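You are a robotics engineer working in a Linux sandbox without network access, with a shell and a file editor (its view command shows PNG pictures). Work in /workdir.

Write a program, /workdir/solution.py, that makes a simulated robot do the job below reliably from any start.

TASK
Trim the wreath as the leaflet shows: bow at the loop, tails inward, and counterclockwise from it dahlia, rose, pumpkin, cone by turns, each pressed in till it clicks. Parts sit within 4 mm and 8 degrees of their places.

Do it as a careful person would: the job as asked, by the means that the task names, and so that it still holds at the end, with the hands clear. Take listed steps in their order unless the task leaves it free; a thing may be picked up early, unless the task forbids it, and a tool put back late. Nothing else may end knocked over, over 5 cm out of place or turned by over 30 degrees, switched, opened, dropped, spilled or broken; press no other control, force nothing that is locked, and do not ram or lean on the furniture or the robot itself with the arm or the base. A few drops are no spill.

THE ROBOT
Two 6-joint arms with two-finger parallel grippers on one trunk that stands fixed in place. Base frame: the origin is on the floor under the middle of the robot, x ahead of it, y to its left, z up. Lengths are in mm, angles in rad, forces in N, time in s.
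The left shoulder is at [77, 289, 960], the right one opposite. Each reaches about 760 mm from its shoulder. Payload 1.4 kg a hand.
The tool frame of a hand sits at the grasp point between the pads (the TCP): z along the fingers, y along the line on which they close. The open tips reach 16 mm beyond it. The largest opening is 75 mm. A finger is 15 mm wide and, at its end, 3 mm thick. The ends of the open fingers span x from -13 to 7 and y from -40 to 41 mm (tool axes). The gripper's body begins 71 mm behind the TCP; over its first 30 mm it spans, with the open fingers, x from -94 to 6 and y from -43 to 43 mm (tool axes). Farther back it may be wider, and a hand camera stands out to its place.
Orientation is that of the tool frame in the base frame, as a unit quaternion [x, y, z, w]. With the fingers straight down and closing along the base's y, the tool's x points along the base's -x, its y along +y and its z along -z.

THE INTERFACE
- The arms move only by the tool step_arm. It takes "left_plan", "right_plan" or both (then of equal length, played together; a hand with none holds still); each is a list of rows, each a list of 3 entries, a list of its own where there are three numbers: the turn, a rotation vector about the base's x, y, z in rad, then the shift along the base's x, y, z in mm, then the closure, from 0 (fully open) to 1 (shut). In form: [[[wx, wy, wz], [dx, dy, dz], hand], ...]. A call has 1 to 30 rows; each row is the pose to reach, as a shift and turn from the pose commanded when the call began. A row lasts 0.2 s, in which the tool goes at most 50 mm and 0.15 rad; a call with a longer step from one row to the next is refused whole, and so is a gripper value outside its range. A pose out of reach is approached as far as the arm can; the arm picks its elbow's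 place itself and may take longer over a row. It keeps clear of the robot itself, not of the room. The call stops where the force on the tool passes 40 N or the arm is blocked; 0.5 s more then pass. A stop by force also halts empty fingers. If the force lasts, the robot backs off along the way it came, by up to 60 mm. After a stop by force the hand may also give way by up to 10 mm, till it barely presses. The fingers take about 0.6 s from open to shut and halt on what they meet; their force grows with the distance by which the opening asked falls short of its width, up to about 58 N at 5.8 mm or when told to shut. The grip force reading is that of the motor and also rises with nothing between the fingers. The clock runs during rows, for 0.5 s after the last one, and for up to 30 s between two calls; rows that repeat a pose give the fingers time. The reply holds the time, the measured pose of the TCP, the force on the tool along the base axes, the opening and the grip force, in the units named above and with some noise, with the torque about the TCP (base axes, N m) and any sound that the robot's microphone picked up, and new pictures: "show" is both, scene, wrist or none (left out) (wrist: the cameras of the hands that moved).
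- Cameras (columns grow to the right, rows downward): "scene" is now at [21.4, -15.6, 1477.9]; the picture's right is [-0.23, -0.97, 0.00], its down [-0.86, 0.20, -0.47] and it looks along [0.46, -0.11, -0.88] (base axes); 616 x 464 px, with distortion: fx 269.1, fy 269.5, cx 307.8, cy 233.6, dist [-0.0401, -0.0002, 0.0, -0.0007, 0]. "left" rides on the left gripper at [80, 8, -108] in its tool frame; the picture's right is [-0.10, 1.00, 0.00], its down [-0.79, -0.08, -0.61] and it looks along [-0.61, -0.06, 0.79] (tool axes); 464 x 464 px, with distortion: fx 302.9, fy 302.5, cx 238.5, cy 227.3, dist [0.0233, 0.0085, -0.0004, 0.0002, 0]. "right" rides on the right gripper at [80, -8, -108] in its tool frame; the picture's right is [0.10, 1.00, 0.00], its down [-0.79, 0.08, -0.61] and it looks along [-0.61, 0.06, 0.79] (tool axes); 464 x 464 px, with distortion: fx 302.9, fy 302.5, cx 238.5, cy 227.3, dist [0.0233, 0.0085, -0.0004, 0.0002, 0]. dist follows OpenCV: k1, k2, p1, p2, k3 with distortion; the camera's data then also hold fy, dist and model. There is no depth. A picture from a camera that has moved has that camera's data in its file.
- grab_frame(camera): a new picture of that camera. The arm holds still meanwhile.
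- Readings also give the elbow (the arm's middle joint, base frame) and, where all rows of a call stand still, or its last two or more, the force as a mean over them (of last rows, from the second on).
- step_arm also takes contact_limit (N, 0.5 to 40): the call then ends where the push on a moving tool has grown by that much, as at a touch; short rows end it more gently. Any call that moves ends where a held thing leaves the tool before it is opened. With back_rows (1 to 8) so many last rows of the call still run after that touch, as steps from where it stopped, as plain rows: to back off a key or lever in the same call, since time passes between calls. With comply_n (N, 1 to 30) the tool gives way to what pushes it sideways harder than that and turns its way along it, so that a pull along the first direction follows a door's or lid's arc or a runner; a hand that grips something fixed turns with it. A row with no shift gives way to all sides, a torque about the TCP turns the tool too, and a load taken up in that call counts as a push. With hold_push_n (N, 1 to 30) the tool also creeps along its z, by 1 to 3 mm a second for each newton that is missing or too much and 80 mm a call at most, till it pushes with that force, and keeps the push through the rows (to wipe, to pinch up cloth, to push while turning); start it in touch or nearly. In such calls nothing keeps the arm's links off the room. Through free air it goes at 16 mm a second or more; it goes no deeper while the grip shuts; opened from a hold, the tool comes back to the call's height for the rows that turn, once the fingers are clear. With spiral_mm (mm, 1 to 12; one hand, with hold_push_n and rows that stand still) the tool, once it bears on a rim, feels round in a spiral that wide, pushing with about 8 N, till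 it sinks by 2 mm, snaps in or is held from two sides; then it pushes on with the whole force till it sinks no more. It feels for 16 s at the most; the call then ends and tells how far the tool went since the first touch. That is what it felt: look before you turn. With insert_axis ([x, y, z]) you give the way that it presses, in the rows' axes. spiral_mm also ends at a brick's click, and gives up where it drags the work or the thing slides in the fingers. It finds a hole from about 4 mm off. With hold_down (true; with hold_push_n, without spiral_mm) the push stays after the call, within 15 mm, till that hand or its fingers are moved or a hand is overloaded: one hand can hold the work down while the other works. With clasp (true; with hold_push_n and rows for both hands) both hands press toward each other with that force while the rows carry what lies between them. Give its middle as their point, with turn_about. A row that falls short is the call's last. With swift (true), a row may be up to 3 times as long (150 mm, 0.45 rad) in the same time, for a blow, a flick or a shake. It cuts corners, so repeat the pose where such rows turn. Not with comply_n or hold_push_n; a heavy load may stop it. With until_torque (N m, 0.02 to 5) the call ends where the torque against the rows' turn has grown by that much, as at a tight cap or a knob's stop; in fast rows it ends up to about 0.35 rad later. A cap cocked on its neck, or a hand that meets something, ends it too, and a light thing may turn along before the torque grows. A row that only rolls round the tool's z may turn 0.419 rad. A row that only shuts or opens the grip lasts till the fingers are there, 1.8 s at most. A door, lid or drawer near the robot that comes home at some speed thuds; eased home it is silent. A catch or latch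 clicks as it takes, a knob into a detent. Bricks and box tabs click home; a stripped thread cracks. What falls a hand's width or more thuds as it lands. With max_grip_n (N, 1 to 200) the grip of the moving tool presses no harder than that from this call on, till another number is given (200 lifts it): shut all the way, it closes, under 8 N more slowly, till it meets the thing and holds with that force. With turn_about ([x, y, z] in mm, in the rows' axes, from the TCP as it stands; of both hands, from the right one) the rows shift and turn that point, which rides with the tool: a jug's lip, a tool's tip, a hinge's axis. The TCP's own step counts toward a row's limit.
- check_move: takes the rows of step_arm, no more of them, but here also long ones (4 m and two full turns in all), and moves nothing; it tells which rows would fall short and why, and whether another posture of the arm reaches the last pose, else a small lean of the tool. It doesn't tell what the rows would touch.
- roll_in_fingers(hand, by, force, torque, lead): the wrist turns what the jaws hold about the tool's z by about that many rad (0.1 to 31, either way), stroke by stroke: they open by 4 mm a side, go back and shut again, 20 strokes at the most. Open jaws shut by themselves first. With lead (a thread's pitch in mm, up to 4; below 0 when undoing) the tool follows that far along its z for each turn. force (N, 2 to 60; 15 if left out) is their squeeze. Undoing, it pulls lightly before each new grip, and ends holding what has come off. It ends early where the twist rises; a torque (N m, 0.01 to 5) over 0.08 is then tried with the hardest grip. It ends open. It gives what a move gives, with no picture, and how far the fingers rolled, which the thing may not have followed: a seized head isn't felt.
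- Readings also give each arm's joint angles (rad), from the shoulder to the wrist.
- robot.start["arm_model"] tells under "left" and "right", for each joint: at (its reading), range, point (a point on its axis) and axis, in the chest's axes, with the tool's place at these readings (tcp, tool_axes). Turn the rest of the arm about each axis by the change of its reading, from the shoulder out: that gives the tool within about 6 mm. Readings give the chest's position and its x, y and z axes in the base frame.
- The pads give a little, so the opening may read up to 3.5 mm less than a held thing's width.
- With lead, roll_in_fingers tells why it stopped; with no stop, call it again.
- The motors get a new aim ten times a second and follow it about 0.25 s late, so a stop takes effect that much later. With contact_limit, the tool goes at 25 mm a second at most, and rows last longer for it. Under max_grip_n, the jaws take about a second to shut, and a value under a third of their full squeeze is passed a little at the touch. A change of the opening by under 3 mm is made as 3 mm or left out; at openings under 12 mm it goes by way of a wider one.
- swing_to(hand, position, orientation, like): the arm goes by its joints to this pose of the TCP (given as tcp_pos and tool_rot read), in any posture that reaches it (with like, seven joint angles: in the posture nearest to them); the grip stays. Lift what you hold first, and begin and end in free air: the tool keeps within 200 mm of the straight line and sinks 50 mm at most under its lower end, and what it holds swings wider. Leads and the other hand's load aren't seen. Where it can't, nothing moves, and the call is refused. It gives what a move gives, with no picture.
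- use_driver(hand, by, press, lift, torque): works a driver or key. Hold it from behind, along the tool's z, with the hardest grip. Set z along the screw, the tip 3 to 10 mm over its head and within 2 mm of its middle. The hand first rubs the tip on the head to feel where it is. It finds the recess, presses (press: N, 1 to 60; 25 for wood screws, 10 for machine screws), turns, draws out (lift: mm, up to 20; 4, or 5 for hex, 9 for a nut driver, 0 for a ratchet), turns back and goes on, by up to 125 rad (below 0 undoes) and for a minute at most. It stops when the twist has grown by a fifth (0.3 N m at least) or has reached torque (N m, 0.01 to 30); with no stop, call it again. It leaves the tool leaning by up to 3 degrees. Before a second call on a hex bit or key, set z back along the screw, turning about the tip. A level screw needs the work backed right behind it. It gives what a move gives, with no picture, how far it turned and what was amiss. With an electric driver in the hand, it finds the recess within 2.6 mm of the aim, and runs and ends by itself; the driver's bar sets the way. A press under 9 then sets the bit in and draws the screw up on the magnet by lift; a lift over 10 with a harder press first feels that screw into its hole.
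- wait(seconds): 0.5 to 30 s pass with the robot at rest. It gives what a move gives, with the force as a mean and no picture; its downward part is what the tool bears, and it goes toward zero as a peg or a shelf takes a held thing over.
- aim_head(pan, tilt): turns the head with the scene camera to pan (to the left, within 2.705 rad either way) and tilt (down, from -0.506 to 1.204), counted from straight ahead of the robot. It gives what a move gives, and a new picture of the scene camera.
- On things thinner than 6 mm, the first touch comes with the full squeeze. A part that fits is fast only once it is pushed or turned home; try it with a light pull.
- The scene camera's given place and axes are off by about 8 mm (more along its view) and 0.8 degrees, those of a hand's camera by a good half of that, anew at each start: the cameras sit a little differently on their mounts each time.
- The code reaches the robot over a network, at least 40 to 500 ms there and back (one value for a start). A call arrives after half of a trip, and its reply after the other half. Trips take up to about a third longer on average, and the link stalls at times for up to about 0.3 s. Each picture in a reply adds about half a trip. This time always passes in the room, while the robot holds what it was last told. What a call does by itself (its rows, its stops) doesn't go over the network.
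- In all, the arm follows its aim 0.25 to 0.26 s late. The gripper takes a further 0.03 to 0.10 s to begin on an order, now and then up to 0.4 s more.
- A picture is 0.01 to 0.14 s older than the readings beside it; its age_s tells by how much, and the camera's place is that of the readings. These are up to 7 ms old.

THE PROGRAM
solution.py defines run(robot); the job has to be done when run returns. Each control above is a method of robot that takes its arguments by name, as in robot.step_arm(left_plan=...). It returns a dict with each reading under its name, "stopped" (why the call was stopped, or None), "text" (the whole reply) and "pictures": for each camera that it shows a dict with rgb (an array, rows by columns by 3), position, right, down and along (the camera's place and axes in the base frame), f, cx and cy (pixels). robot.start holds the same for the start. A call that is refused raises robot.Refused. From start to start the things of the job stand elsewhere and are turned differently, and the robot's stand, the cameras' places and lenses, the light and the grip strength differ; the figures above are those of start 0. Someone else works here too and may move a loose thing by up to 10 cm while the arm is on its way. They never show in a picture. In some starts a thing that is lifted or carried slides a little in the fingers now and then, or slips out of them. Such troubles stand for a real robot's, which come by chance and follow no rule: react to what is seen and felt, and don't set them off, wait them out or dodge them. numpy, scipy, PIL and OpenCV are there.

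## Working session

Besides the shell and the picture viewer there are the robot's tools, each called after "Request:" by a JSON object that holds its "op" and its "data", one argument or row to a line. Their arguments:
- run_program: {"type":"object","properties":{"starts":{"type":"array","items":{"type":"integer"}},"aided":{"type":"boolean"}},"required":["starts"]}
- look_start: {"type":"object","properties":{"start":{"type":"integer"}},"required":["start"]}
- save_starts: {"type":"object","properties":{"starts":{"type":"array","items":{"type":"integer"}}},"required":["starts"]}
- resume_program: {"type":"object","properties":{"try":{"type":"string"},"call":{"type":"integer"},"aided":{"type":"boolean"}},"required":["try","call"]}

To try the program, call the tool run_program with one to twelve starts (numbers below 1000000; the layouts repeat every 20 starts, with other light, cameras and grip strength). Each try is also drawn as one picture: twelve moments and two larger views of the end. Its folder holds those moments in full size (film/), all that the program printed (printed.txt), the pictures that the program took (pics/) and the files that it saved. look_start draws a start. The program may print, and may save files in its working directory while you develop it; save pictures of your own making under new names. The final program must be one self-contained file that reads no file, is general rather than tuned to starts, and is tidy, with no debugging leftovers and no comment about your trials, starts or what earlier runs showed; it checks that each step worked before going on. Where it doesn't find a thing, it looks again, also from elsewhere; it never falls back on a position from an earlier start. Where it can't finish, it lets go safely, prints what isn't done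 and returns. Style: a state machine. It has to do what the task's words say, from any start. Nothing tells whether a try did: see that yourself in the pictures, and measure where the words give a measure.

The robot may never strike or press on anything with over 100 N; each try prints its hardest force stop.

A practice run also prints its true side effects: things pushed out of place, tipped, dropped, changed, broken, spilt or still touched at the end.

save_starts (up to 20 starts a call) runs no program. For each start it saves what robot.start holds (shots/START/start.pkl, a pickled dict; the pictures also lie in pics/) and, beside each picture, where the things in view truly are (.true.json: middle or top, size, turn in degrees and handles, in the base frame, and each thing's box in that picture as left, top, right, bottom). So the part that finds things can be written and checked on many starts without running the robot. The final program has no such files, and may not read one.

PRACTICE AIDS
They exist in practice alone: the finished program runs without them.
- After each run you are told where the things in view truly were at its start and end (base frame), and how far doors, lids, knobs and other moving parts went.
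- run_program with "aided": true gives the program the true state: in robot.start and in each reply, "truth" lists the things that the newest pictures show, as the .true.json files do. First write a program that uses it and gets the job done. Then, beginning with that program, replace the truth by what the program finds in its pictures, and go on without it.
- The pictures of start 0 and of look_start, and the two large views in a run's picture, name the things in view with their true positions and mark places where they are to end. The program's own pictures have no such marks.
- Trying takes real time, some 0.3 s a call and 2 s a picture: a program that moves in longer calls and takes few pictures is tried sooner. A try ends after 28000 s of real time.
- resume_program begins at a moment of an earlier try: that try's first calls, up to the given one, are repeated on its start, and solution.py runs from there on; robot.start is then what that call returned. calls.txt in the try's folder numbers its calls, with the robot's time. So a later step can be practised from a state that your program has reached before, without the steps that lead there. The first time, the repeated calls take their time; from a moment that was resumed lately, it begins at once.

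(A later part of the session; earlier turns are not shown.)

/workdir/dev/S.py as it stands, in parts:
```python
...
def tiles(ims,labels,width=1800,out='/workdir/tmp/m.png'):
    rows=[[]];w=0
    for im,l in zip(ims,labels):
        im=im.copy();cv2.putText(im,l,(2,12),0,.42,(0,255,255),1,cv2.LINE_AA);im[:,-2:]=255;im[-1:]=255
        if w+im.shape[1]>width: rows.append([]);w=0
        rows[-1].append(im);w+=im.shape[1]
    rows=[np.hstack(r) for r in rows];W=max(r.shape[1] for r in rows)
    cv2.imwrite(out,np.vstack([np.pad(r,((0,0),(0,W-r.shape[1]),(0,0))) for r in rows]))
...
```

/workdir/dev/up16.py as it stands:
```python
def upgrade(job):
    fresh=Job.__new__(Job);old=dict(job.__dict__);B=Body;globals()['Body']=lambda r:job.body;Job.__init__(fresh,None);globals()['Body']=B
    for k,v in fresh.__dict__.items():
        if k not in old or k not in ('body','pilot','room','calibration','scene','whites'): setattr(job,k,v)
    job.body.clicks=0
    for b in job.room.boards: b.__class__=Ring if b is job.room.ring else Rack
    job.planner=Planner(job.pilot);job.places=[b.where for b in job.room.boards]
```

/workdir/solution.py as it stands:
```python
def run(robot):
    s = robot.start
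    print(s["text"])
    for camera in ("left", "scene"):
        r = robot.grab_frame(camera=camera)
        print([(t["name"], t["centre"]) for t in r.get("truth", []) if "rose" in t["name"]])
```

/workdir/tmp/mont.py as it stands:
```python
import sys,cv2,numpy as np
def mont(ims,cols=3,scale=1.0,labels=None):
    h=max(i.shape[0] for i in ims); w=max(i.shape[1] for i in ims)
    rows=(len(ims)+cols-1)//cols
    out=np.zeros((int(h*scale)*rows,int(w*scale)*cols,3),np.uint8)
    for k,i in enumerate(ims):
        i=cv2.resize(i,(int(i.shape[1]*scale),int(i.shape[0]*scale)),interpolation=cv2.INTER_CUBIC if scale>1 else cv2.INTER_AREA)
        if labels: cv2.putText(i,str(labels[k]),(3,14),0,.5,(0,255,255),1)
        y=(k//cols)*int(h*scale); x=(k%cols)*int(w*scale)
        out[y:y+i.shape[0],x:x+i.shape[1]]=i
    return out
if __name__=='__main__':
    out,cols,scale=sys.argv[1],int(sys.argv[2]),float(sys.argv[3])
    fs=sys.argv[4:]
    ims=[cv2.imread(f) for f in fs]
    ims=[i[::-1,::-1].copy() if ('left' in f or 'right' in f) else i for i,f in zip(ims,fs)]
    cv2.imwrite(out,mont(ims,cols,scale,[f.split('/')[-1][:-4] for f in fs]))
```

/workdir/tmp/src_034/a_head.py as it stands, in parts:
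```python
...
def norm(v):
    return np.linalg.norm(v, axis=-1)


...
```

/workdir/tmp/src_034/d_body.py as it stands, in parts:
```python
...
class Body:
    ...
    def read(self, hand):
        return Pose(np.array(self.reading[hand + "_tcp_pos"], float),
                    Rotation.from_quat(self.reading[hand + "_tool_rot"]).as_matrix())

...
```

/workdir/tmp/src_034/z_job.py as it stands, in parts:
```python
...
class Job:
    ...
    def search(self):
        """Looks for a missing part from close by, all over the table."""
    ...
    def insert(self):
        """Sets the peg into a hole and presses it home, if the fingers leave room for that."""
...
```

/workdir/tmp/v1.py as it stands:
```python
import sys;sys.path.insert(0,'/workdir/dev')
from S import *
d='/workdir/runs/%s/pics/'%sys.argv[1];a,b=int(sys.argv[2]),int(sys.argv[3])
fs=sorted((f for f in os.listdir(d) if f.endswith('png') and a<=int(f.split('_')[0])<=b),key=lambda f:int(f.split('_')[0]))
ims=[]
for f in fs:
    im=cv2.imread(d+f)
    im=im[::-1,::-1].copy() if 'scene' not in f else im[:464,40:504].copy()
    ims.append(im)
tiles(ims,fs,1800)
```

View /workdir/tmp/m.png

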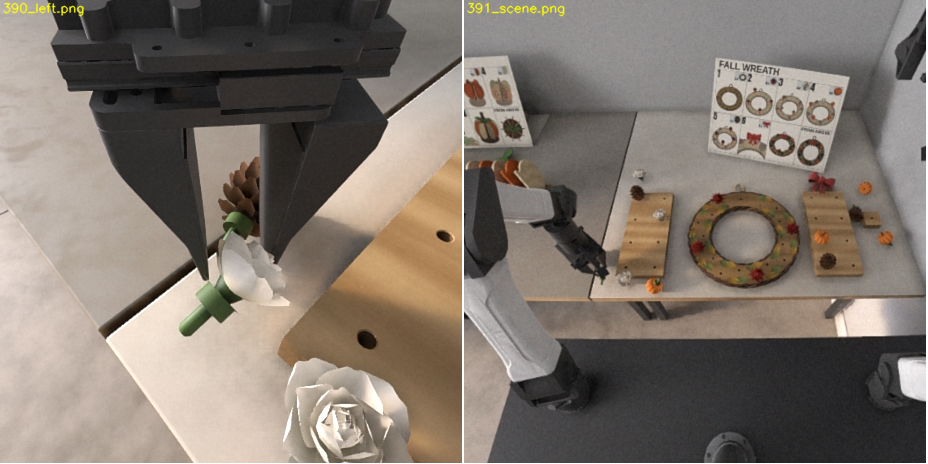

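```bash
cd /workdir; cp tmp/final_034.py solution.py; cat src/g_parts.py | head -120; grep -h -A3 GRASP runs/027_start103/dev.txt | head -40
```

```text
# ---------------------------------------------------------------- the parts

PEG_LENGTH = 14.0


@dataclass
class Piece:
    """A convex piece of a part; rough tells how far the true edge strays from it."""
    colour: str
    rough: float
    corners: np.ndarray


def turned(colour, rough, *outline):
    """A round piece whose outline lists heights with their radii."""
    spokes = axis_turn(2, np.linspace(0, 2 * np.pi, 24, endpoint=False))[..., 0]
    return Piece(colour, rough, np.concatenate([radius * spokes + height * UP for height, radius in outline]))


def ribbons(corners):
    return [Piece("red", 0.7, np.array(corners, float) * [1, side, 1]) for side in (1, -1)]


PEG = turned("green", 0.15, (0, 0.8), (0.9, 2.1), (3, 3), (PEG_LENGTH, 3))
COLLAR = turned("green", 0.3, (PEG_LENGTH, 7.5), (21, 7.5))
SEPALS = turned("green", 3.0, (21, 9), (27, 6))


class Kind:
    """A sort of part, with the origin at the peg's tip and z up the stem.

    The waist is the height at which the head is gripped, the width what the fingers then read.
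    """
    CELL = 1.5

    def __init__(self, name, waist, width, head, leaves=()):
        self.name, self.waist, self.width, self.head = name, waist, width, head
        self.colour = head[0].colour
        self.round = len(head) == 1
        self.pieces = [PEG, COLLAR, *leaves, *head]
        self.corners = np.concatenate([piece.corners for piece in self.pieces])
        self.low = self.corners.min(0) - 30
        steps = [np.arange(low, high + 30, self.CELL) for low, high in zip(self.low, self.corners.max(0))]
        cells = np.stack(np.meshgrid(*steps, indexing="ij"), -1)
        solid = np.zeros(cells.shape[:3], bool)
        for piece in self.pieces:
            near = ((cells > piece.corners.min(0) - 1) & (cells < piece.corners.max(0) + 1)).all(-1)
            planes = np.unique(ConvexHull(piece.corners).equations.round(4), axis=0)
            solid[near] |= (cells[near] @ planes[:, :3].T + planes[:, 3]).max(1) < 0.4
        outside, inside = ndimage.distance_transform_edt(~solid), ndimage.distance_transform_edt(solid)
        self.distances = (self.CELL * np.where(solid, 0.5 - inside, outside - 0.5)).astype(np.float32)

    def distance(self, local):
        index = np.moveaxis((local - self.low) / self.CELL, -1, 0)
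        return ndimage.map_coordinates(self.distances, index, order=1, cval=99.0)

    def spheres(self):
        """Centres and radii of spheres that fill the part."""
        spheres = [(0, 0, 3, 4), (0, 0, 10, 4), (0, 0, 17, 9)]
        for piece in self.head:
            middle = (piece.corners.min(0) + piece.corners.max(0)) / 2
            spheres.append((*middle, norm(piece.corners - middle).max()))
        return np.array(spheres)[:, :3], np.array(spheres)[:, 3]


DAHLIA = Kind("dahlia", 30.0, 46.0, [turned("red", 2.5, (25, 8), (27, 20), (32, 21), (38, 15), (42, 6))], [SEPALS])
ROSE = Kind("rose", 37.0, 38.0,
            [turned("pale", 3.0, (26, 7), (28, 12), (32, 17), (39, 20), (44, 15), (47, 8))], [SEPALS])
PUMPKIN = Kind("pumpkin", 35.0, 41.0,
               [turned("orange", 0.8, (20, 9), (21.5, 14), (24, 18), (29, 21), (35, 22), (41, 20.5), (46, 16.5),
                       (49, 10))])
CONE = Kind("cone", 42.0, 41.0,
            [turned("brown", 2.0, (21, 9), (27, 16), (36, 19.5), (48, 19), (58, 15), (66, 9), (70, 3))])
KNOT = Piece("red", 0.5, np.array([(x, y, z) for inset, heights in ((0, (24, 39.5)), (3, (21, 42.5))) for z in heights
                                   for a, b in ((10.4 - inset, 5.8 - inset), (7.4 - inset, 8.8 - inset))
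                                   for x in (a, -a) for y in (b, -b)], float))
LOOPS = ribbons([(side * half, y, z) for y, half, *heights in ((8, 8.5, 26.7, 35.4), (24, 14.9, 24, 40.2),
                                                               (36, 18.3, 24.5, 39.8), (42.1, 18.8, 30, 33))
                 for side in (1, -1) for z in heights])
TAILS = [piece for edge in (((-9.3, -1.1), (-49.2, 8.4)), ((-6.1, 12.3), (-43.6, 26.9)))
         for piece in ribbons([(x, y, z) for x, y in (*edge, (-41.7, 15.8), (-7.7, 5.6)) for z in (23.2, 24.2)])]
BOW = Kind("bow", 33.0, 21.0, [KNOT, *LOOPS, *TAILS])
KINDS = [DAHLIA, ROSE, PUMPKIN, CONE, BOW]
HOLE_KINDS = [BOW] + [DAHLIA, ROSE, PUMPKIN, CONE] * 4


@dataclass(eq=False)
class Part:
    """A part and its pose, on the table or in a hand's frame."""
    kind: Kind
    pose: Pose

    @property
    def middle(self):
        return self.pose.place(self.kind.waist * UP)

    @property
    def axis(self):
        return self.pose.rot[:, 2]

    def distance(self, points):
        return self.kind.distance((points - self.pose.pos) @ self.pose.rot)

    def on(self, pose):
        """The same part, given in the frame around this pose."""
        return Part(self.kind, pose @ self.pose)

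    def nudged(self, step):
        """Turned about its middle by step[:3] and shifted by step[3:]."""
        rot = turn(step[:3]) @ self.pose.rot
        return Part(self.kind, Pose(self.middle + step[3:] - self.kind.waist * rot[:, 2], rot))


def same_place(part, other):
    return part.kind is other.kind and norm((part.middle - other.middle)[:2]) < 30


def seated(ring, hole):
    """The part that belongs in a hole of the ring, at its place."""
    return Part(HOLE_KINDS[hole], Pose(ring.holes()[hole] - PEG_LENGTH * UP, ring.pose().rot))
GRASP right cost 0.30 [ 253.2 -392.4  777.5] z [-0.  -3.4 -9.4] open 66.00 axis in hand [-3.4  0.  -9.4]
   #92 r  2 [0. 0. 0.] -> [ 253.5 -356.8  859.7] F [ 0.6 -0.1 -0.3] w 66.0 0.0 t 176.3 
   #93 r  7 [ -1.7 -31.9  -7.7] -> [ 250.9 -387.6  849.5] F [-0.2  0.4 -0.3] w 66.0 0.1 t 178.5 
   #94 wait {'seconds': 0.5}
--
GRASP left cost 0.23 [568.6 287.4 777. ] z [ 4.2 -0.  -9.1] open 66.00 axis in hand [-4.2 -0.  -9.1]
   #150 l  2 [0. 0. 0.] -> [550.  319.2 853.6] F [0.7 0.2 0.7] w 66.0 0.1 t 274.7 
   #151 l  10 [37.6 -9.3 24. ] -> [589.2 308.8 880.1] F [-2.2  0.  -0.6] w 66.0 0.0 t 277.5 
   #152 l  3 [-21.7 -17.9 -27.6] -> [568.3 292.1 852.5] F [0.9 0.4 0.6] w 66.0 0.0 t 278.9 
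--
GRASP right cost 1.00 [ 350.5 -354.9  765.2] z [-0.5  1.5 -9.9] open 57.00 axis in hand [-7.9  2.3 -5.7]
   #214 r  2 [0. 0. 0.] -> [ 330.  -309.2  855.2] F [ 0.8 -0.3 -0.1] w 57.0 0.0 t 379.8 
   #215 r  9 [ 98.   52.9 127.7] -> [ 427.4 -256.4  979.3] F [-0.1 -0.8 -1.1] w 57.0 0.3 t 382.4 
   #216 r  9 [ -79.9  -92.8 -130.7] -> [ 350.1 -349.4  851.2] F [0.1 0.3 1. ] w 57.0 0.1 t 384.9 
--
GRASP right cost 1.38 [ 568.  -224.9  765. ] z [ 5.3  0.8 -8.4] open 66.00 axis in hand [-10.  -0.  -0.]
   #343 r  2 [0. 0. 0.] -> [ 545.1 -248.5  854.8] F [ 1.1 -0.4  0.9] w 65.8 0.0 t 622.1 
   #344 r  10 [47.6 16.3 26.8] -> [ 593.1 -232.   879.3] F [ 0.  -0.4 -0.1] w 65.8 0.1 t 624.9 
   #345 r  3 [-25.7  14.9 -29.5] -> [ 570.4 -215.8  853.5] F [ 0.7 -0.2 -0.3] w 65.8 0.1 t 626.2 
--
GRASP left cost 0.89 [323.3 392.1 765.5] z [-3.2  2.7 -9.1] open 58.00 axis in hand [-7.7 -0.  -6.4]
   #474 l  2 [0. 0. 0.] -> [336.4 362.3 860. ] F [-0.6  0.1 -0.5] w 58.0 0.0 t 863.0 
   #475 l  21 [  88.9 -110.6  140.7] -> [426.6 253.  998.4] F [-1.1  0.1  0.1] w 58.0 0.1 t 867.9 
   #476 l  10 [ -89.   152.7 -139.2] -> [338.  401.7 861.1] F [-0.9 -0.3 -0.1] w 58.0 0.0 t 870.8 
--
GRASP left cost 0.11 [429.1 412.  780.7] z [ 2.5  4.3 -8.7] open 58.00 axis in hand [-5.  -0.  -8.7]
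   #540 l  2 [0. 0. 0.] -> [438.2 371.2 857.8] F [0.9 0.6 0.8] w 58.0 0.1 t 978.6 
   #541 l  7 [-14.3  44.9  -6.5] -> [423.  416.  850.8] F [ 0.  -0.8  0.3] w 58.0 0.2 t 980.8 
   #542 wait {'seconds': 0.5}
--
GRASP left cost 0.12 [436.8 247.8 787.3] z [ 4.3  2.5 -8.7] open 58.00 axis in hand [-5.   0.  -8.7]
   #598 l  2 [0. 0. 0.] -> [424.1 291.5 873.9] F [ 0.1 -0.3  0.3] w 58.0 0.1 t 1076.8 
   #599 l  12 [ 36.  -28.1   1.4] -> [460.6 264.6 872.5] F [ 1.6 -0.1 -0.5] w 58.0 0.1 t 1079.9 
   #600 l  3 [-26.6  -8.3 -25. ] -> [436.1 254.2 849.1] F [ 0.7 -0.1  0.9] w 58.0 0.0 t 1081.3 
--
GRASP left cost 0.19 [357.3 246.7 786.8] z [ 3.2  5.6 -7.7] open 58.00 axis in hand [-6.4  0.  -7.7]
   #675 l  2 [0. 0. 0.] -> [330.8 283.8 871.5] F [-0.1 -0.4  0.1] w 57.8 0.0 t 1213.1 
   #676 l  24 [170.9 111.7 103.7] -> [498.2 396.5 973.2] F [-0.3  0.   0.1] w 57.8 0.0 t 1218.7 
   #677 l  9 [-148.6 -143.2 -123.4] -> [353.7 250.8 849.8] F [0.8 0.6 0.6] w 57.8 0.1 t 1221.2 
--
```

```bash
cd /workdir; cat > tmp/gs.py <<'E'
import re,glob,numpy as np
rows=[]
for f in sorted(glob.glob('/workdir/runs/02[4-7]_*/dev.txt')):
    L=open(f).read().split('\n');kind=None;i=0
    nums=lambda s:[float(x) for x in re.findall(r'-?\d+\.?\d*',s)]
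    for i,l in enumerate(L):
        if l.startswith('EXAMINE'): kind=l.split()[1];ex=l
        if l.startswith('GRASP') and 'inf' not in l:
            ax=np.array(nums(l.split('axis in hand')[1]))/10;op=nums(l.split('open')[1])[0];cost=nums(l.split('cost')[1])[0];pos=nums(l.split('cost')[1])[1:4]
            tilt=nums(ex.split('tilt')[1])[0];w=None;out=None;n0=None
            for m in L[i+1:]:
                g=re.search(r'#(\d+) [lr] .* w ([\d.]+) ([\d.]+) t',m)
                if g and w is None and (float(g[3])>20 or float(g[2])<3): w=float(g[2]);n0=int(g[1])
                if m.startswith('INSPECT'):
                    a2=np.array(nums(m.split('axis')[1])[:3])/10;out='w %s turn %.0f skew2 %.0f'%(m.split()[3],np.degrees(np.arccos(np.clip(a2@ax/np.linalg.norm(a2)/np.linalg.norm(ax),-1,1))),np.degrees(np.arcsin(np.clip(abs(a2[1]),0,1))));break
                if m.startswith('SETBACK'): out=m[:50];break
            rows.append((kind,tilt>20,round(np.degrees(np.arcsin(min(abs(ax[1]),1)))),op,w,cost,out,f.split('/')[3],n0,pos))
import pickle;pickle.dump(rows,open('/workdir/tmp/gs.pk','wb'))
W=dict(dahlia=46,rose=38,pumpkin=41,cone=41)
for k in W:
  for lying in (False,True):
    for lo,hi in ((0,8),(8,20),(20,35),(35,91)):
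        r=[x for x in rows if x[0]==k and x[1]==lying and lo<=x[2]<hi and x[4] is not None and x[3]>40]
        if r: 
            w=np.array([x[4] for x in r]);print(k,'lying' if lying else 'upright',lo,hi,'n',len(r),'w pct',np.percentile(w,[0,10,50,90,100]).round(),'weak',(w<.75*W[k]).sum(),'setb',sum('SETB' in (x[6] or '') for x in r))
for x in rows:
    if x[0] in W and x[4] is not None and (x[4]<.8*W[x[0]] or 'SETB' in (x[6] or '')): print(x)
E
python3 tmp/gs.py
```

```text
dahlia upright 0 8 n 163 w pct [ 0. 43. 45. 47. 47.] weak 2 setb 2
dahlia lying 0 8 n 14 w pct [42. 43. 45. 46. 50.] weak 0 setb 0
dahlia lying 8 20 n 4 w pct [32. 32. 39. 46. 46.] weak 2 setb 0
dahlia lying 35 91 n 1 w pct [27. 27. 27. 27. 27.] weak 1 setb 0
rose upright 0 8 n 181 w pct [ 0. 37. 38. 43. 44.] weak 3 setb 4
rose lying 0 8 n 10 w pct [ 0.  0. 43. 44. 44.] weak 2 setb 2
rose lying 8 20 n 4 w pct [ 0. 12. 42. 43. 43.] weak 1 setb 1
rose lying 20 35 n 1 w pct [36. 36. 36. 36. 36.] weak 0 setb 0
pumpkin upright 0 8 n 44 w pct [40. 41. 42. 42. 42.] weak 0 setb 1
pumpkin lying 0 8 n 60 w pct [39. 40. 42. 42. 42.] weak 0 setb 1
pumpkin lying 8 20 n 51 w pct [39. 40. 41. 41. 41.] weak 0 setb 0
pumpkin lying 20 35 n 15 w pct [38. 39. 40. 41. 41.] weak 0 setb 0
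pumpkin lying 35 91 n 11 w pct [39. 39. 39. 40. 40.] weak 0 setb 0
cone upright 0 8 n 65 w pct [37. 38. 41. 42. 42.] weak 0 setb 1
cone lying 0 8 n 83 w pct [37. 37. 39. 42. 46.] weak 0 setb 3
cone lying 8 20 n 27 w pct [38. 38. 39. 43. 43.] weak 0 setb 4
cone lying 20 35 n 5 w pct [44. 45. 45. 45. 45.] weak 0 setb 0
('cone', False, 0, 61.0, 39.3, 0.1, 'SETBACK the cone is stuck ', '024_start0', 1021, [400.0, 38.1, 788.0])
('cone', True, 0, 61.0, 45.8, 1.29, 'SETBACK the cone is stuck ', '024_start0', 1203, [626.2, 188.1, 798.1])
('cone', True, 0, 61.0, 45.6, 1.14, 'SETBACK the cone is stuck ', '024_start0', 1231, [620.4, 189.0, 798.0])
('cone', True, 0, 61.0, 46.5, 1.37, 'SETBACK the cone is stuck ', '024_start0', 1260, [617.7, 188.3, 799.0])
('pumpkin', False, 0, 61.0, 41.9, 0.34, 'SETBACK the pumpkin is stuck ', '024_start16', 913, [607.9, -54.7, 785.7])
('pumpkin', True, 0, 35.0, 14.6, 1.7, 'w 14.60 turn 1 skew2 1', '024_start17', 611, [573.2, -315.9, 781.4])
('cone', True, 0, 35.0, 14.7, 1.65, 'w 14.70 turn 4 skew2 2', '024_start2', 768, [637.3, -315.9, 768.8])
('cone', True, 0, 35.0, 14.7, 2.41, 'w 14.70 turn 3 skew2 2', '024_start2', 824, [399.7, -446.3, 767.0])
('rose', False, 0, 58.0, 39.3, 0.12, 'SETBACK the rose has slipped out of the fingers ', '024_start4', 438, [298.1, 353.1, 780.8])
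('cone', True, 0, 26.0, 0.0, 2.26, 'SETBACK the fingers missed the cone ', '024_start5', 870, [676.4, 380.8, 764.5])
('cone', True, 14, 52.0, 37.7, 2.73, "SETBACK the left hand didn't get through ", '024_start5', 1009, [694.5, 348.6, 764.8])
('pumpkin', True, 0, 35.0, 3.4, 1.77, 'SETBACK the fingers missed the pumpkin ', '024_start9', 527, [500.5, -206.9, 779.8])
('pumpkin', True, 0, 52.0, 41.8, 3.39, 'SETBACK the pumpkin is stuck ', '024_start9', 750, [710.5, -419.0, 765.7])
('cone', True, 0, 35.0, 14.6, 2.12, 'w 14.60 turn 3 skew2 1', '024_start9', 1043, [523.1, -368.7, 775.3])
('dahlia', True, 12, 57.0, 32.2, 1.38, 'w 31.40 turn 28 skew2 37', '025_start18', 404, [679.5, -277.0, 761.1])
('pumpkin', True, 0, 35.0, 14.4, 2.25, 'w 14.40 turn 1 skew2 1', '025_start18', 1054, [443.4, -282.8, 783.6])
('dahlia', False, 0, 66.0, 0.0, 0.26, 'SETBACK the fingers missed the dahlia ', '025_start19', 165, [289.6, -287.3, 777.1])
('cone', True, 14, 61.0, 38.8, 2.48, 'SETBACK cannot reshape array of size 0 into shape ', '025_start25', 1450, [685.6, 368.2, 763.3])
('pumpkin', True, 0, 35.0, 14.4, 1.66, 'w 14.40 turn 2 skew2 1', '025_start30', 839, [316.5, 183.5, 783.1])
('cone', True, 0, 26.0, 5.2, 2.23, 'SETBACK the fingers missed the cone ', '025_start30', 927, [564.8, -391.3, 764.4])
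('cone', True, 0, 26.0, 14.4, 3.9, 'w 14.40 turn 5 skew2 3', '025_start30', 1217, [552.7, -383.4, 767.9])
('cone', True, 0, 35.0, 14.4, 1.53, 'w 14.40 turn 1 skew2 0', '025_start33', 1115, [398.5, 354.0, 769.0])
('pumpkin', True, 0, 35.0, 14.4, 1.83, 'w 14.40 turn 9 skew2 1', '025_start34', 854, [238.6, -276.4, 785.0])
('cone', True, 0, 35.0, 14.6, 2.05, 'w 14.60 turn 6 skew2 5', '025_start9', 1315, [523.9, -368.9, 775.3])
('cone', True, 0, 35.0, 14.5, 1.49, 'w 14.50 turn 7 skew2 4', '026_start20', 1054, [608.5, 256.5, 773.3])
('cone', True, 14, 52.0, 38.9, 2.24, "SETBACK the right hand didn't get through ", '026_start21', 925, [707.4, -356.5, 765.6])
('cone', True, 0, 35.0, 14.3, 2.16, 'w 14.50 turn 6 skew2 1', '026_start21', 1391, [715.5, 326.8, 771.7])
('dahlia', False, 0, 66.0, 0.0, 0.3, 'SETBACK the fingers missed the dahlia ', '026_start23', 105, [262.8, -384.3, 777.5])
('pumpkin', True, 0, 35.0, 0.0, 2.1, 'SETBACK the fingers missed the pumpkin ', '026_start23', 844, [238.8, 269.0, 784.8])
('pumpkin', True, 0, 35.0, 4.5, 1.82, 'SETBACK the fingers missed the pumpkin ', '026_start23', 875, [364.9, -158.9, 777.5])
('pumpkin', True, 0, 35.0, 14.6, 1.86, 'w 14.60 turn 10 skew2 9', '026_start23', 1021, [334.6, -161.2, 781.7])
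('rose', False, 0, 58.0, 0.0, 0.23, 'SETBACK the fingers missed the rose ', '026_start26', 537, [685.1, 214.0, 781.3])
('rose', True, 0, 58.0, 0.0, 1.94, 'SETBACK the fingers missed the rose ', '026_start26', 725, [643.0, 292.2, 764.9])
('rose', True, 14, 49.0, 0.0, 2.23, 'SETBACK the fingers missed the rose ', '026_start26', 756, [672.0, 261.4, 763.0])
('cone', True, 0, 35.0, 14.6, 1.53, 'w 14.50 turn 1 skew2 1', '026_start26', 1572, [591.2, 247.0, 769.3])
('dahlia', True, 37, 66.0, 26.9, 3.49, 'w 26.60 turn 73 skew2 36', '026_start28', 224, [483.1, -449.8, 767.4])
('rose', True, 0, 58.0, 0.0, 0.27, 'SETBACK the fingers missed the rose ', '026_start29', 2283, [506.9, -43.2, 784.9])
('rose', True, 0, 35.0, 14.6, 1.52, 'w 14.60 turn 1 skew2 1', '026_start29', 2319, [499.2, -25.9, 782.4])
('rose', True, 0, 35.0, 0.0, 1.52, 'SETBACK the fingers missed the rose ', '026_start29', 4166, [539.2, -7.7, 780.3])
('rose', True, 0, 35.0, 14.6, 1.55, 'w 14.60 turn 4 skew2 1', '026_start29', 4197, [563.9, 1.0, 781.3])
('cone', True, 0, 26.0, 14.4, 2.24, 'w 4.20 turn 50 skew2 25', '026_start29', 6070, [525.1, -376.6, 774.2])
('cone', True, 0, 26.0, 14.4, 2.24, 'w 14.40 turn 6 skew2 2', '026_start29', 6114, [532.3, -205.6, 773.6])
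('cone', True, 14, 52.0, 39.0, 3.68, 'SETBACK the cone is stuck ', '026_start29', 6459, [472.8, -83.2, 778.0])
('rose', False, 0, 58.0, 0.0, 0.21, 'SETBACK the fingers missed the rose ', '026_start32', 433, [676.2, 420.9, 780.3])
('pumpkin', True, 0, 35.0, 0.0, 2.87, 'SETBACK the fingers missed the pumpkin ', '026_start32', 909, [496.8, -398.6, 761.7])
('cone', True, 0, 35.0, 14.6, 1.54, 'w 14.60 turn 4 skew2 3', '026_start32', 1123, [624.3, 291.9, 771.5])
('cone', True, 0, 35.0, 14.5, 1.84, 'w 14.50 turn 4 skew2 3', '026_start37', 1125, [599.1, -390.0, 764.9])
('pumpkin', True, 0, 35.0, 14.8, 2.22, 'w 14.80 turn 5 skew2 3', '026_start38', 665, [449.1, -285.0, 780.2])
('pumpkin', True, 0, 35.0, 14.6, 1.66, 'w 14.60 turn 2 skew2 1', '026_start50', 860, [321.8, 195.6, 783.2])
('cone', True, 0, 35.0, 14.6, 2.32, 'w 14.30 turn 1 skew2 1', '026_start50', 945, [570.3, -380.9, 765.6])
('cone', True, 0, 35.0, 14.4, 1.54, 'w 14.20 turn 2 skew2 2', '026_start53', 1103, [406.6, 343.3, 768.7])
('pumpkin', True, 0, 35.0, 14.3, 1.93, 'w 14.30 turn 1 skew2 1', '026_start54', 889, [232.4, -280.2, 783.9])
('cone', True, 0, 35.0, 14.6, 4.11, 'w 14.60 turn 6 skew2 5', '027_start102', 1152, [409.7, -439.3, 765.7])
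('dahlia', True, 13, 57.0, 32.2, 1.0, 'w 32.00 turn 79 skew2 54', '027_start103', 229, [350.5, -354.9, 765.2])
('rose', False, 0, 49.0, 0.0, 0.86, 'SETBACK the fingers missed the rose ', '027_start111', 564, [228.9, 376.5, 781.6])
```

```bash
cd /workdir; for s in 151 153; do echo $s; cat runs/034_start$s/printed.txt; ls runs/034_start$s/pics | grep png | sort -n | head -75 | sed 's/.png//' | tr '\n' ' '; echo; done
```

```text
151
Setback: the dahlia has slipped out of the fingers.
Setback: no rose is where one seemed to be.
17 of 17 parts have clicked home.
000_left 000_right 000_scene 004_scene 009_left 014_left 019_left 027_left 031_left 036_left 041_left 046_left 051_left 059_right 064_right 069_right 074_right 079_right 084_right 090_right 095_right 100_right 105_scene 111_right 117_right 121_right 127_right 134_right 149_right 154_left 163_right 181_scene 185_right 191_right 198_right 214_right 220_left 228_right 245_scene 249_right 255_right 260_right 276_right 281_left 289_right 304_scene 308_left 313_left 320_left 338_scene 342_left 347_left 353_left 359_left 364_left 379_left 383_right 389_right 413_right 417_left 440_left 447_right 455_left 474_scene 478_left 483_left 488_left 503_left 508_right 515_left 535_scene 539_left 544_left 548_scene 552_left 
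153
Setback: the dahlia has slipped out of the fingers.
Setback: the dahlia doesn't show in the fingers.
Setback: no rose is where one seemed to be.
Setback: the cone is no longer there.
Setback: no cone is where one seemed to be.
Setback: no cone is where one seemed to be.
Setback: no cone is where one seemed to be.
17 of 17 parts have clicked home.
000_left 000_right 000_scene 004_scene 009_left 014_left 019_left 024_left 031_left 036_left 041_left 046_left 052_left 061_right 066_right 071_right 076_right 081_right 086_right 091_right 098_right 103_right 107_scene 112_right 118_right 124_right 139_right 144_left 152_right 170_scene 174_right 180_right 187_right 206_scene 210_right 216_right 222_right 236_right 242_left 249_right 267_scene 271_left 277_left 284_left 301_left 307_right 316_left 331_scene 336_right 341_right 348_right 361_right 367_left 374_left 383_scene 387_right 391_left 400_left 426_left 431_right 457_right 462_left 468_right 491_scene 495_left 501_left 507_left 522_left 527_right 535_left 570_scene 574_left 579_left 585_left 600_left 
```

```bash
cd /workdir; python3 tmp/v1.py 034_start151 304 389; cp tmp/m.png tmp/m2.png; python3 tmp/v1.py 034_start153 170 468
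```

```text
(no output)
```

View /workdir/tmp/m2.png

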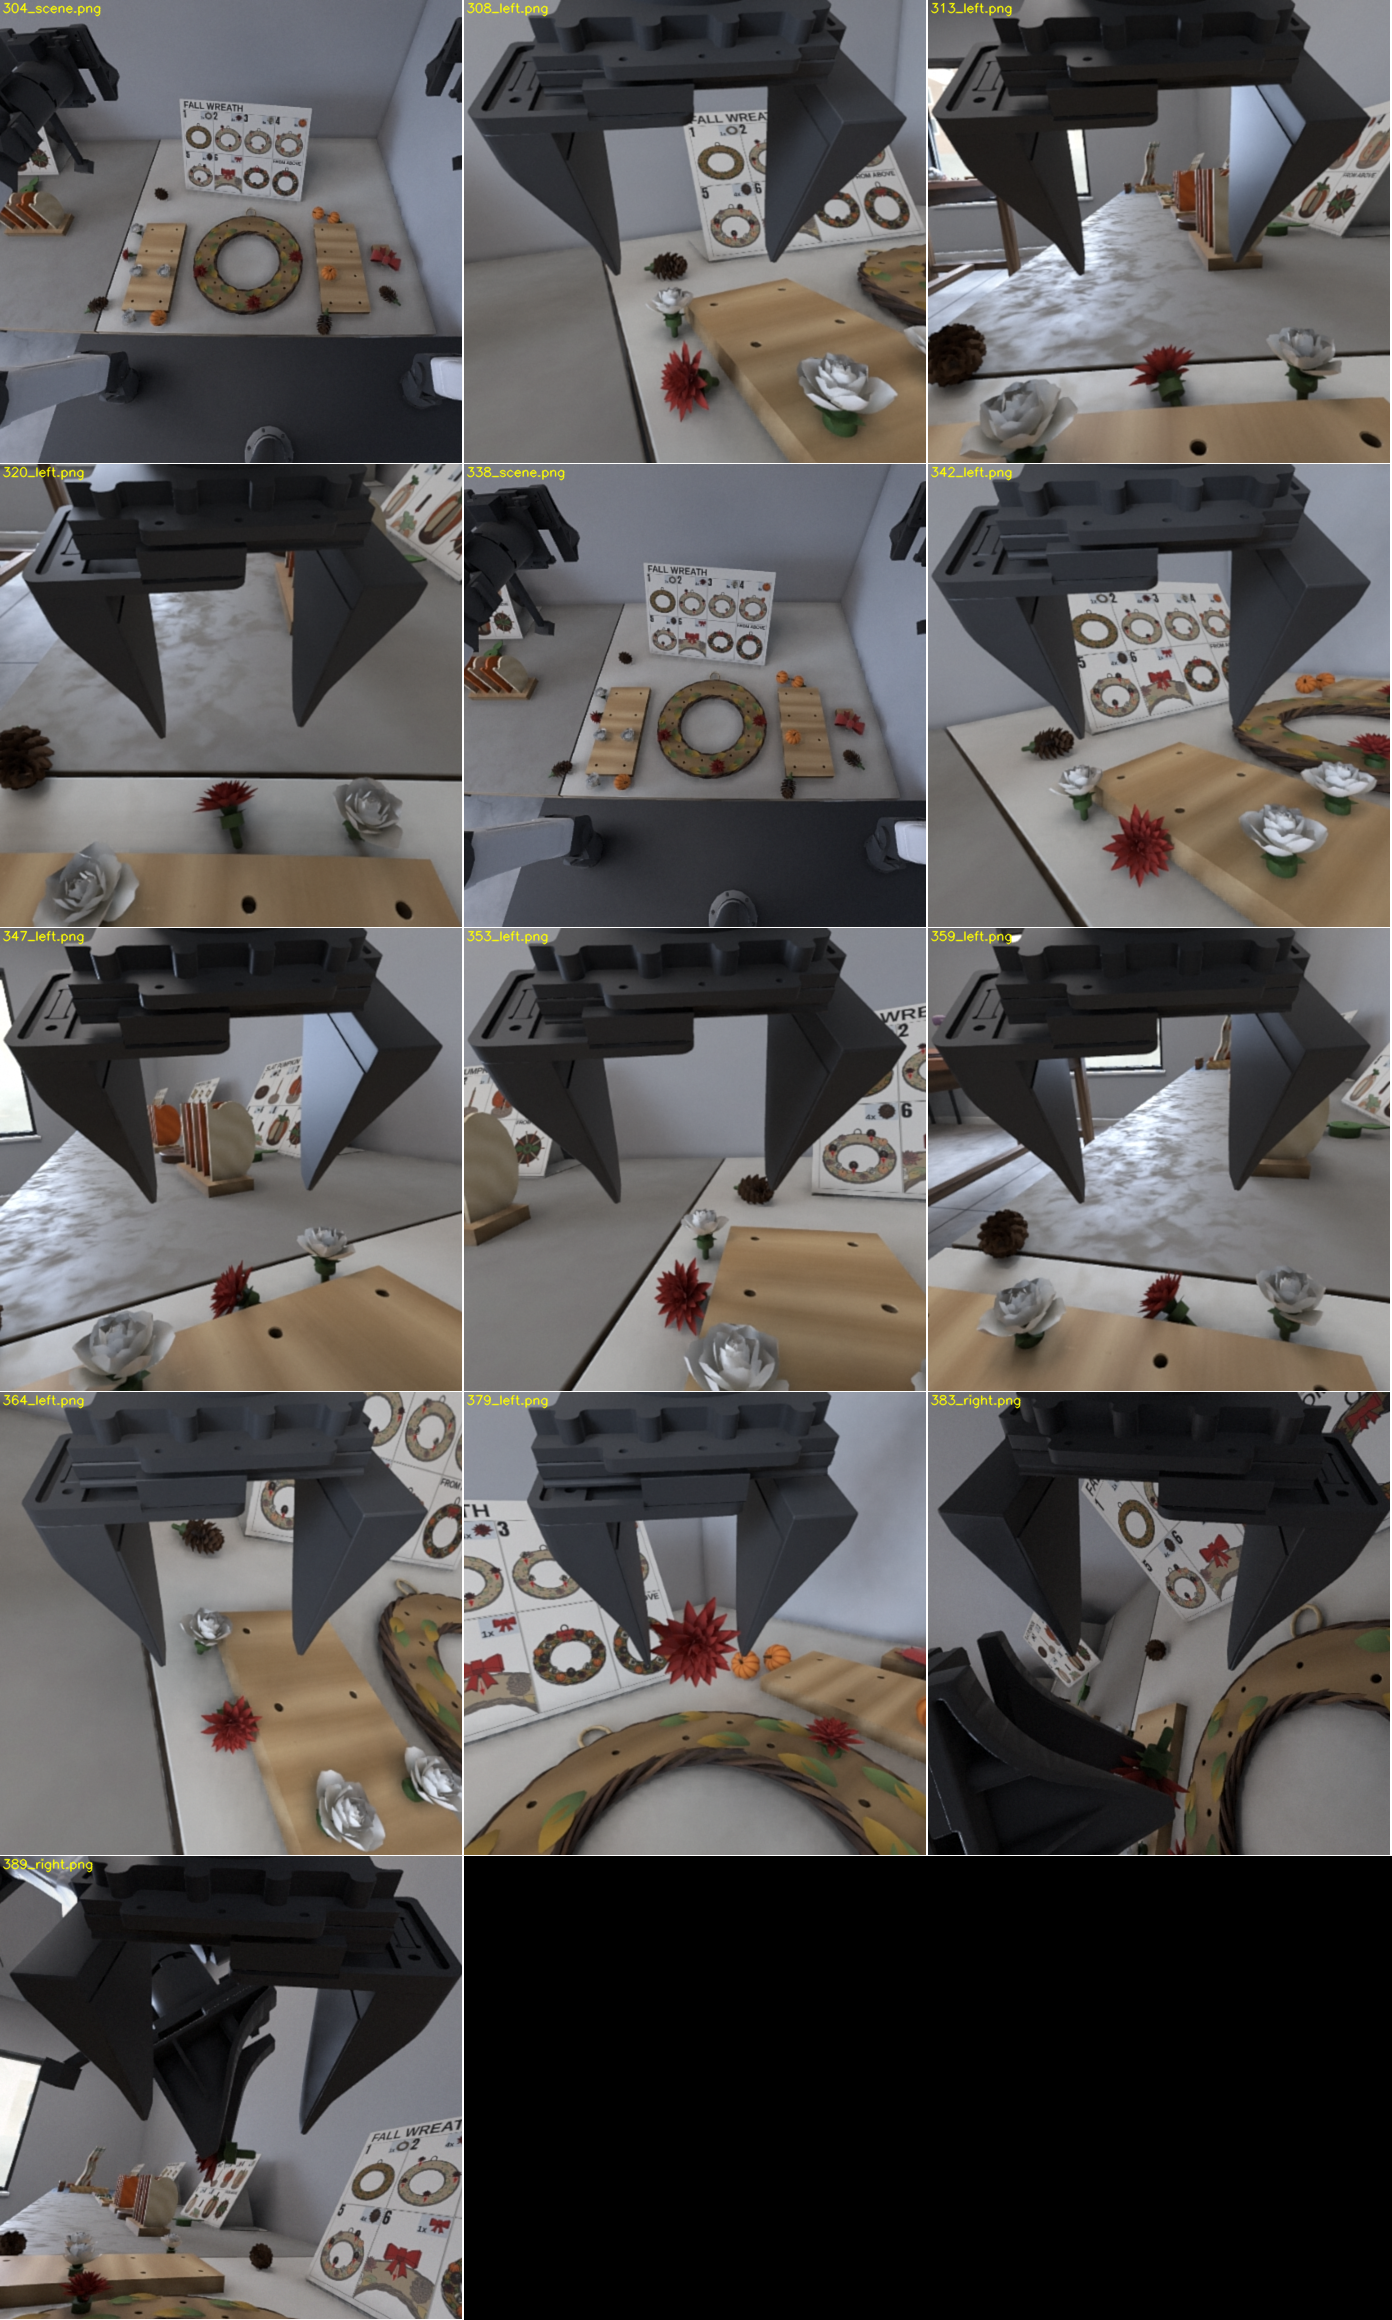

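View /workdir/tmp/m.png

```text
read_image /workdir/tmp/m.png failed: ret.returncode=1, ret.stderr=b'convert: the picture is 1392x5568 pixels; each side may be at most 4096\n'
```

```bash
cd /workdir; python3 - <<'E'
import sys;sys.path.insert(0,'/workdir/dev')
from S import *
d='/workdir/runs/034_start153/pics/'
fs='174_right 180_right 187_right 210_right 222_right 236_right 348_right 361_right 367_left 374_left 383_scene 387_right'.split()
tiles([cv2.imread(d+f+'.png')[::-1,::-1].copy() if 'scene' not in f else cv2.imread(d+f+'.png')[:,100:564].copy() for f in fs],fs,1900)
E
```

```text
(no output)
```

View /workdir/tmp/m.png

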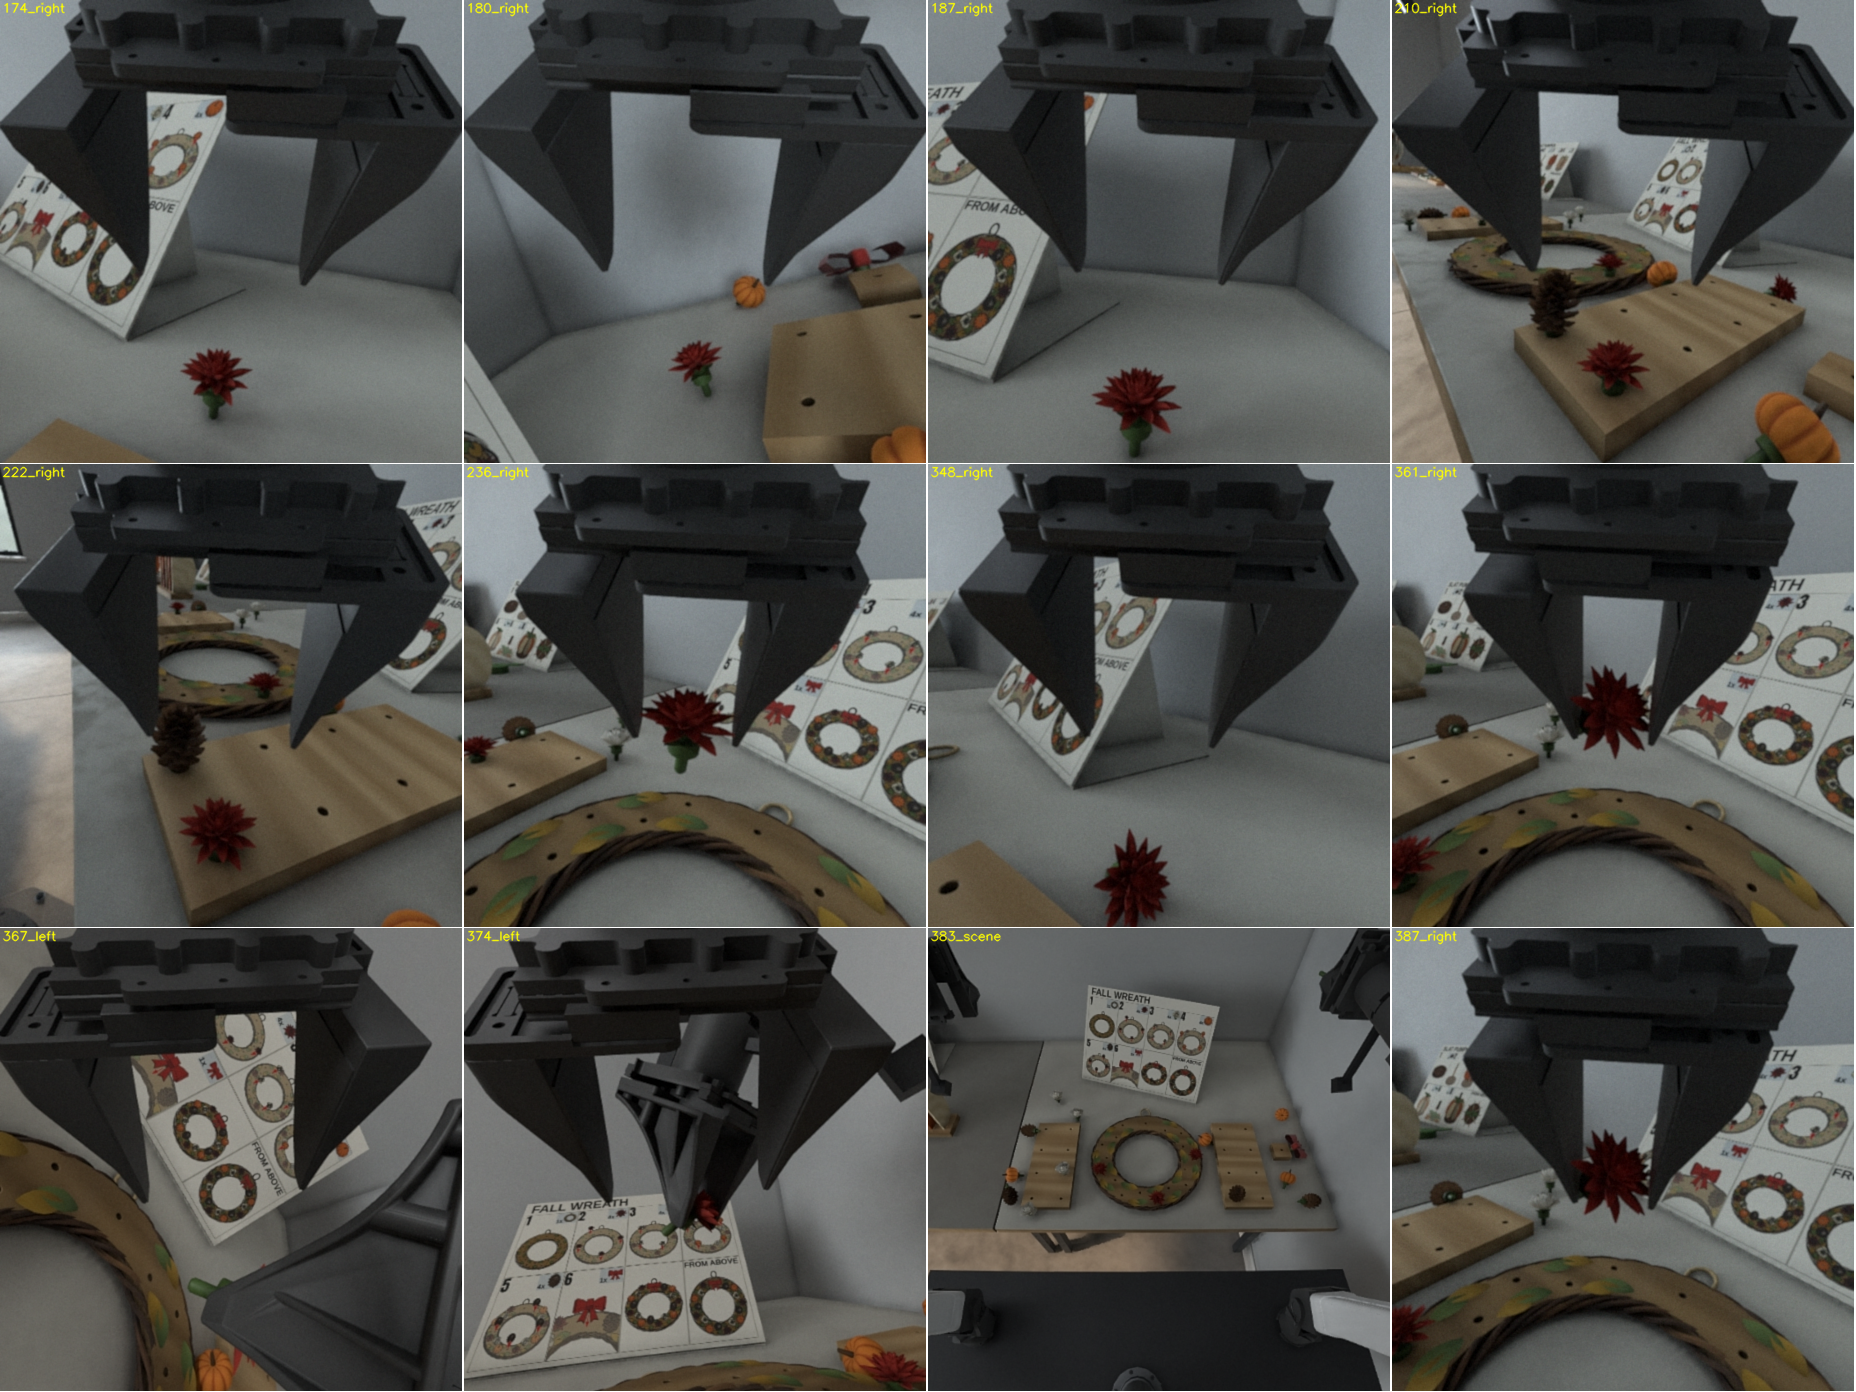

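```bash
cd /workdir; for d in runs/028_* runs/029_* runs/034_*; do echo "$(basename $d): $(grep Setback $d/printed.txt | sed 's/Setback: //; s/ is where one seemed to be/?/; s/the //g' | uniq -c | tr -s ' ' | tr '\n' ' ')"; done; grep -n "front" src/*.py | grep -v z_job; grep -h "^PASS" -A25 runs/02[5-7]_*/dev.txt | grep -E "^PASS|^INSPECT|SETBACK" | awk '/^PASS/{w=$6;getline; if ($1=="INSPECT") printf "%s>%s ", w, $4; else printf "%s>%s ", w, $0}' | tr ' ' '\n' | sed 's/\.[0-9]*//g' | sort | uniq -c | sort -k2 | tr '\n' ' '
```

```text
028_start120:  1 rose is no longer there. 
028_start121: 
028_start123:  1 no bow?. 
028_start126: 
028_start128:  1 rose is no longer there.  1 pumpkin has slid in fingers.  1 cone didn't find its hole. 
028_start129:  1 pumpkin has slid in fingers. 
028_start130: 
028_start133:  1 cone didn't find its hole. 
028_start134: 
028_start136:  1 right hand was stopped at ring.  2 fingers missed rose.  3 pumpkin didn't find its hole.  1 bow didn't find its hole. 
028_start137:  1 cone is no longer there. 
028_start138:  1 bow didn't find its hole. 
029_start142: 
029_start144:  1 no rose?.  1 cone didn't find its hole. 
029_start145:  1 rose is no longer there.  1 no rose?. 
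029_start147: 
029_start148:  1 rose is no longer there. 
029_start149: 
029_start150:  1 fingers missed rose.  1 no rose?.  1 bow didn't find its hole. 
029_start152: 
029_start155:  1 no rose?.  1 pumpkin didn't find its hole. 
029_start156:  1 pumpkin has slid in fingers.  5 cone didn't find its hole.  2 bow didn't find its hole. 
029_start158: 
029_start159:  1 no rose?.  1 no pumpkin?.  1 bow has slid in fingers. 
034_start140:  1 dahlia is no longer there. 
034_start141:  1 dahlia is no longer there.  2 no rose?. 
034_start143: 
034_start146: 
034_start151:  1 dahlia has slipped out of fingers.  1 no rose?. 
034_start153:  1 dahlia has slipped out of fingers.  1 dahlia doesn't show in fingers.  1 no rose?.  1 cone is no longer there.  3 no cone?. 
034_start157:  1 cone is no longer there.  1 cone has slid in fingers. 
034_start169:  1 way to pumpkin is blocked.  1 no cone?. 
034_start170:  1 rose has slipped out of fingers.  14 no rose?. 
034_start176: 
034_start196:  1 no rose?.  1 pumpkin didn't find its hole. 
034_start216:  1 no rose?. 
src/f_room.py:115:    """The fixed things; block and leaflet are (x, y, yaw), wall is a y and front an x."""
src/f_room.py:121:    front: float
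src/f_room.py:175:    front = strongest_step(np.median(before[..., 2], 1), GRID_X,
src/f_room.py:177:    strip = (GRID[..., 0] > front + 15) & (GRID[..., 1] > wall) & (GRID[..., 1] < right)
src/f_room.py:178:    return Room(ring, racks, find_block(top, wood, strip), find_leaflet(view, ring), wall, front)
src/k_spot.py:52:    free = (GRID[..., 0] > room.front - 10) & (GRID[..., 1] > room.wall) & (GRID[..., 1] < room.left)
    530       22 -0       6 -1       3 -10       1 -10]      20 -1]      12 -2      21 -2]       9 -3     142 -3]      11 -4      35 -4]      14 -5      31 -5]       8 -6      48 -6]      25 -7      37 -7]      33 -8      35 -8]      47 -9      19 -9]     295 0     102 1       6 10       5 10]      27 15      36 15>PASS      30 2       2 21       3 21>PASS      26 3       2 37>PASS      13 38      13 38>PASS      36 4      87 41      87 41>PASS      10 46       9 46>PASS      35 5      17 53       6 53>PASS       1 53>SETBACK      17 6       5 6]      39 7       6 7]      76 8       7 8]      63 9      16 9]     251 [      29 [-0      16 [-1      16 [-2      23 [-3       7 [-4      29 [-5      13 [-6      40 [-7      13 [-8       7 [1       1 [2       4 [3       4 [5       3 [6       7 [7       5 [8      40 ]     156 axis       1 bow     156 cost       1 fingers     156 giver     156 in      88 left       1 missed      68 right     312 taker       2 the     156 width     312 z 
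```

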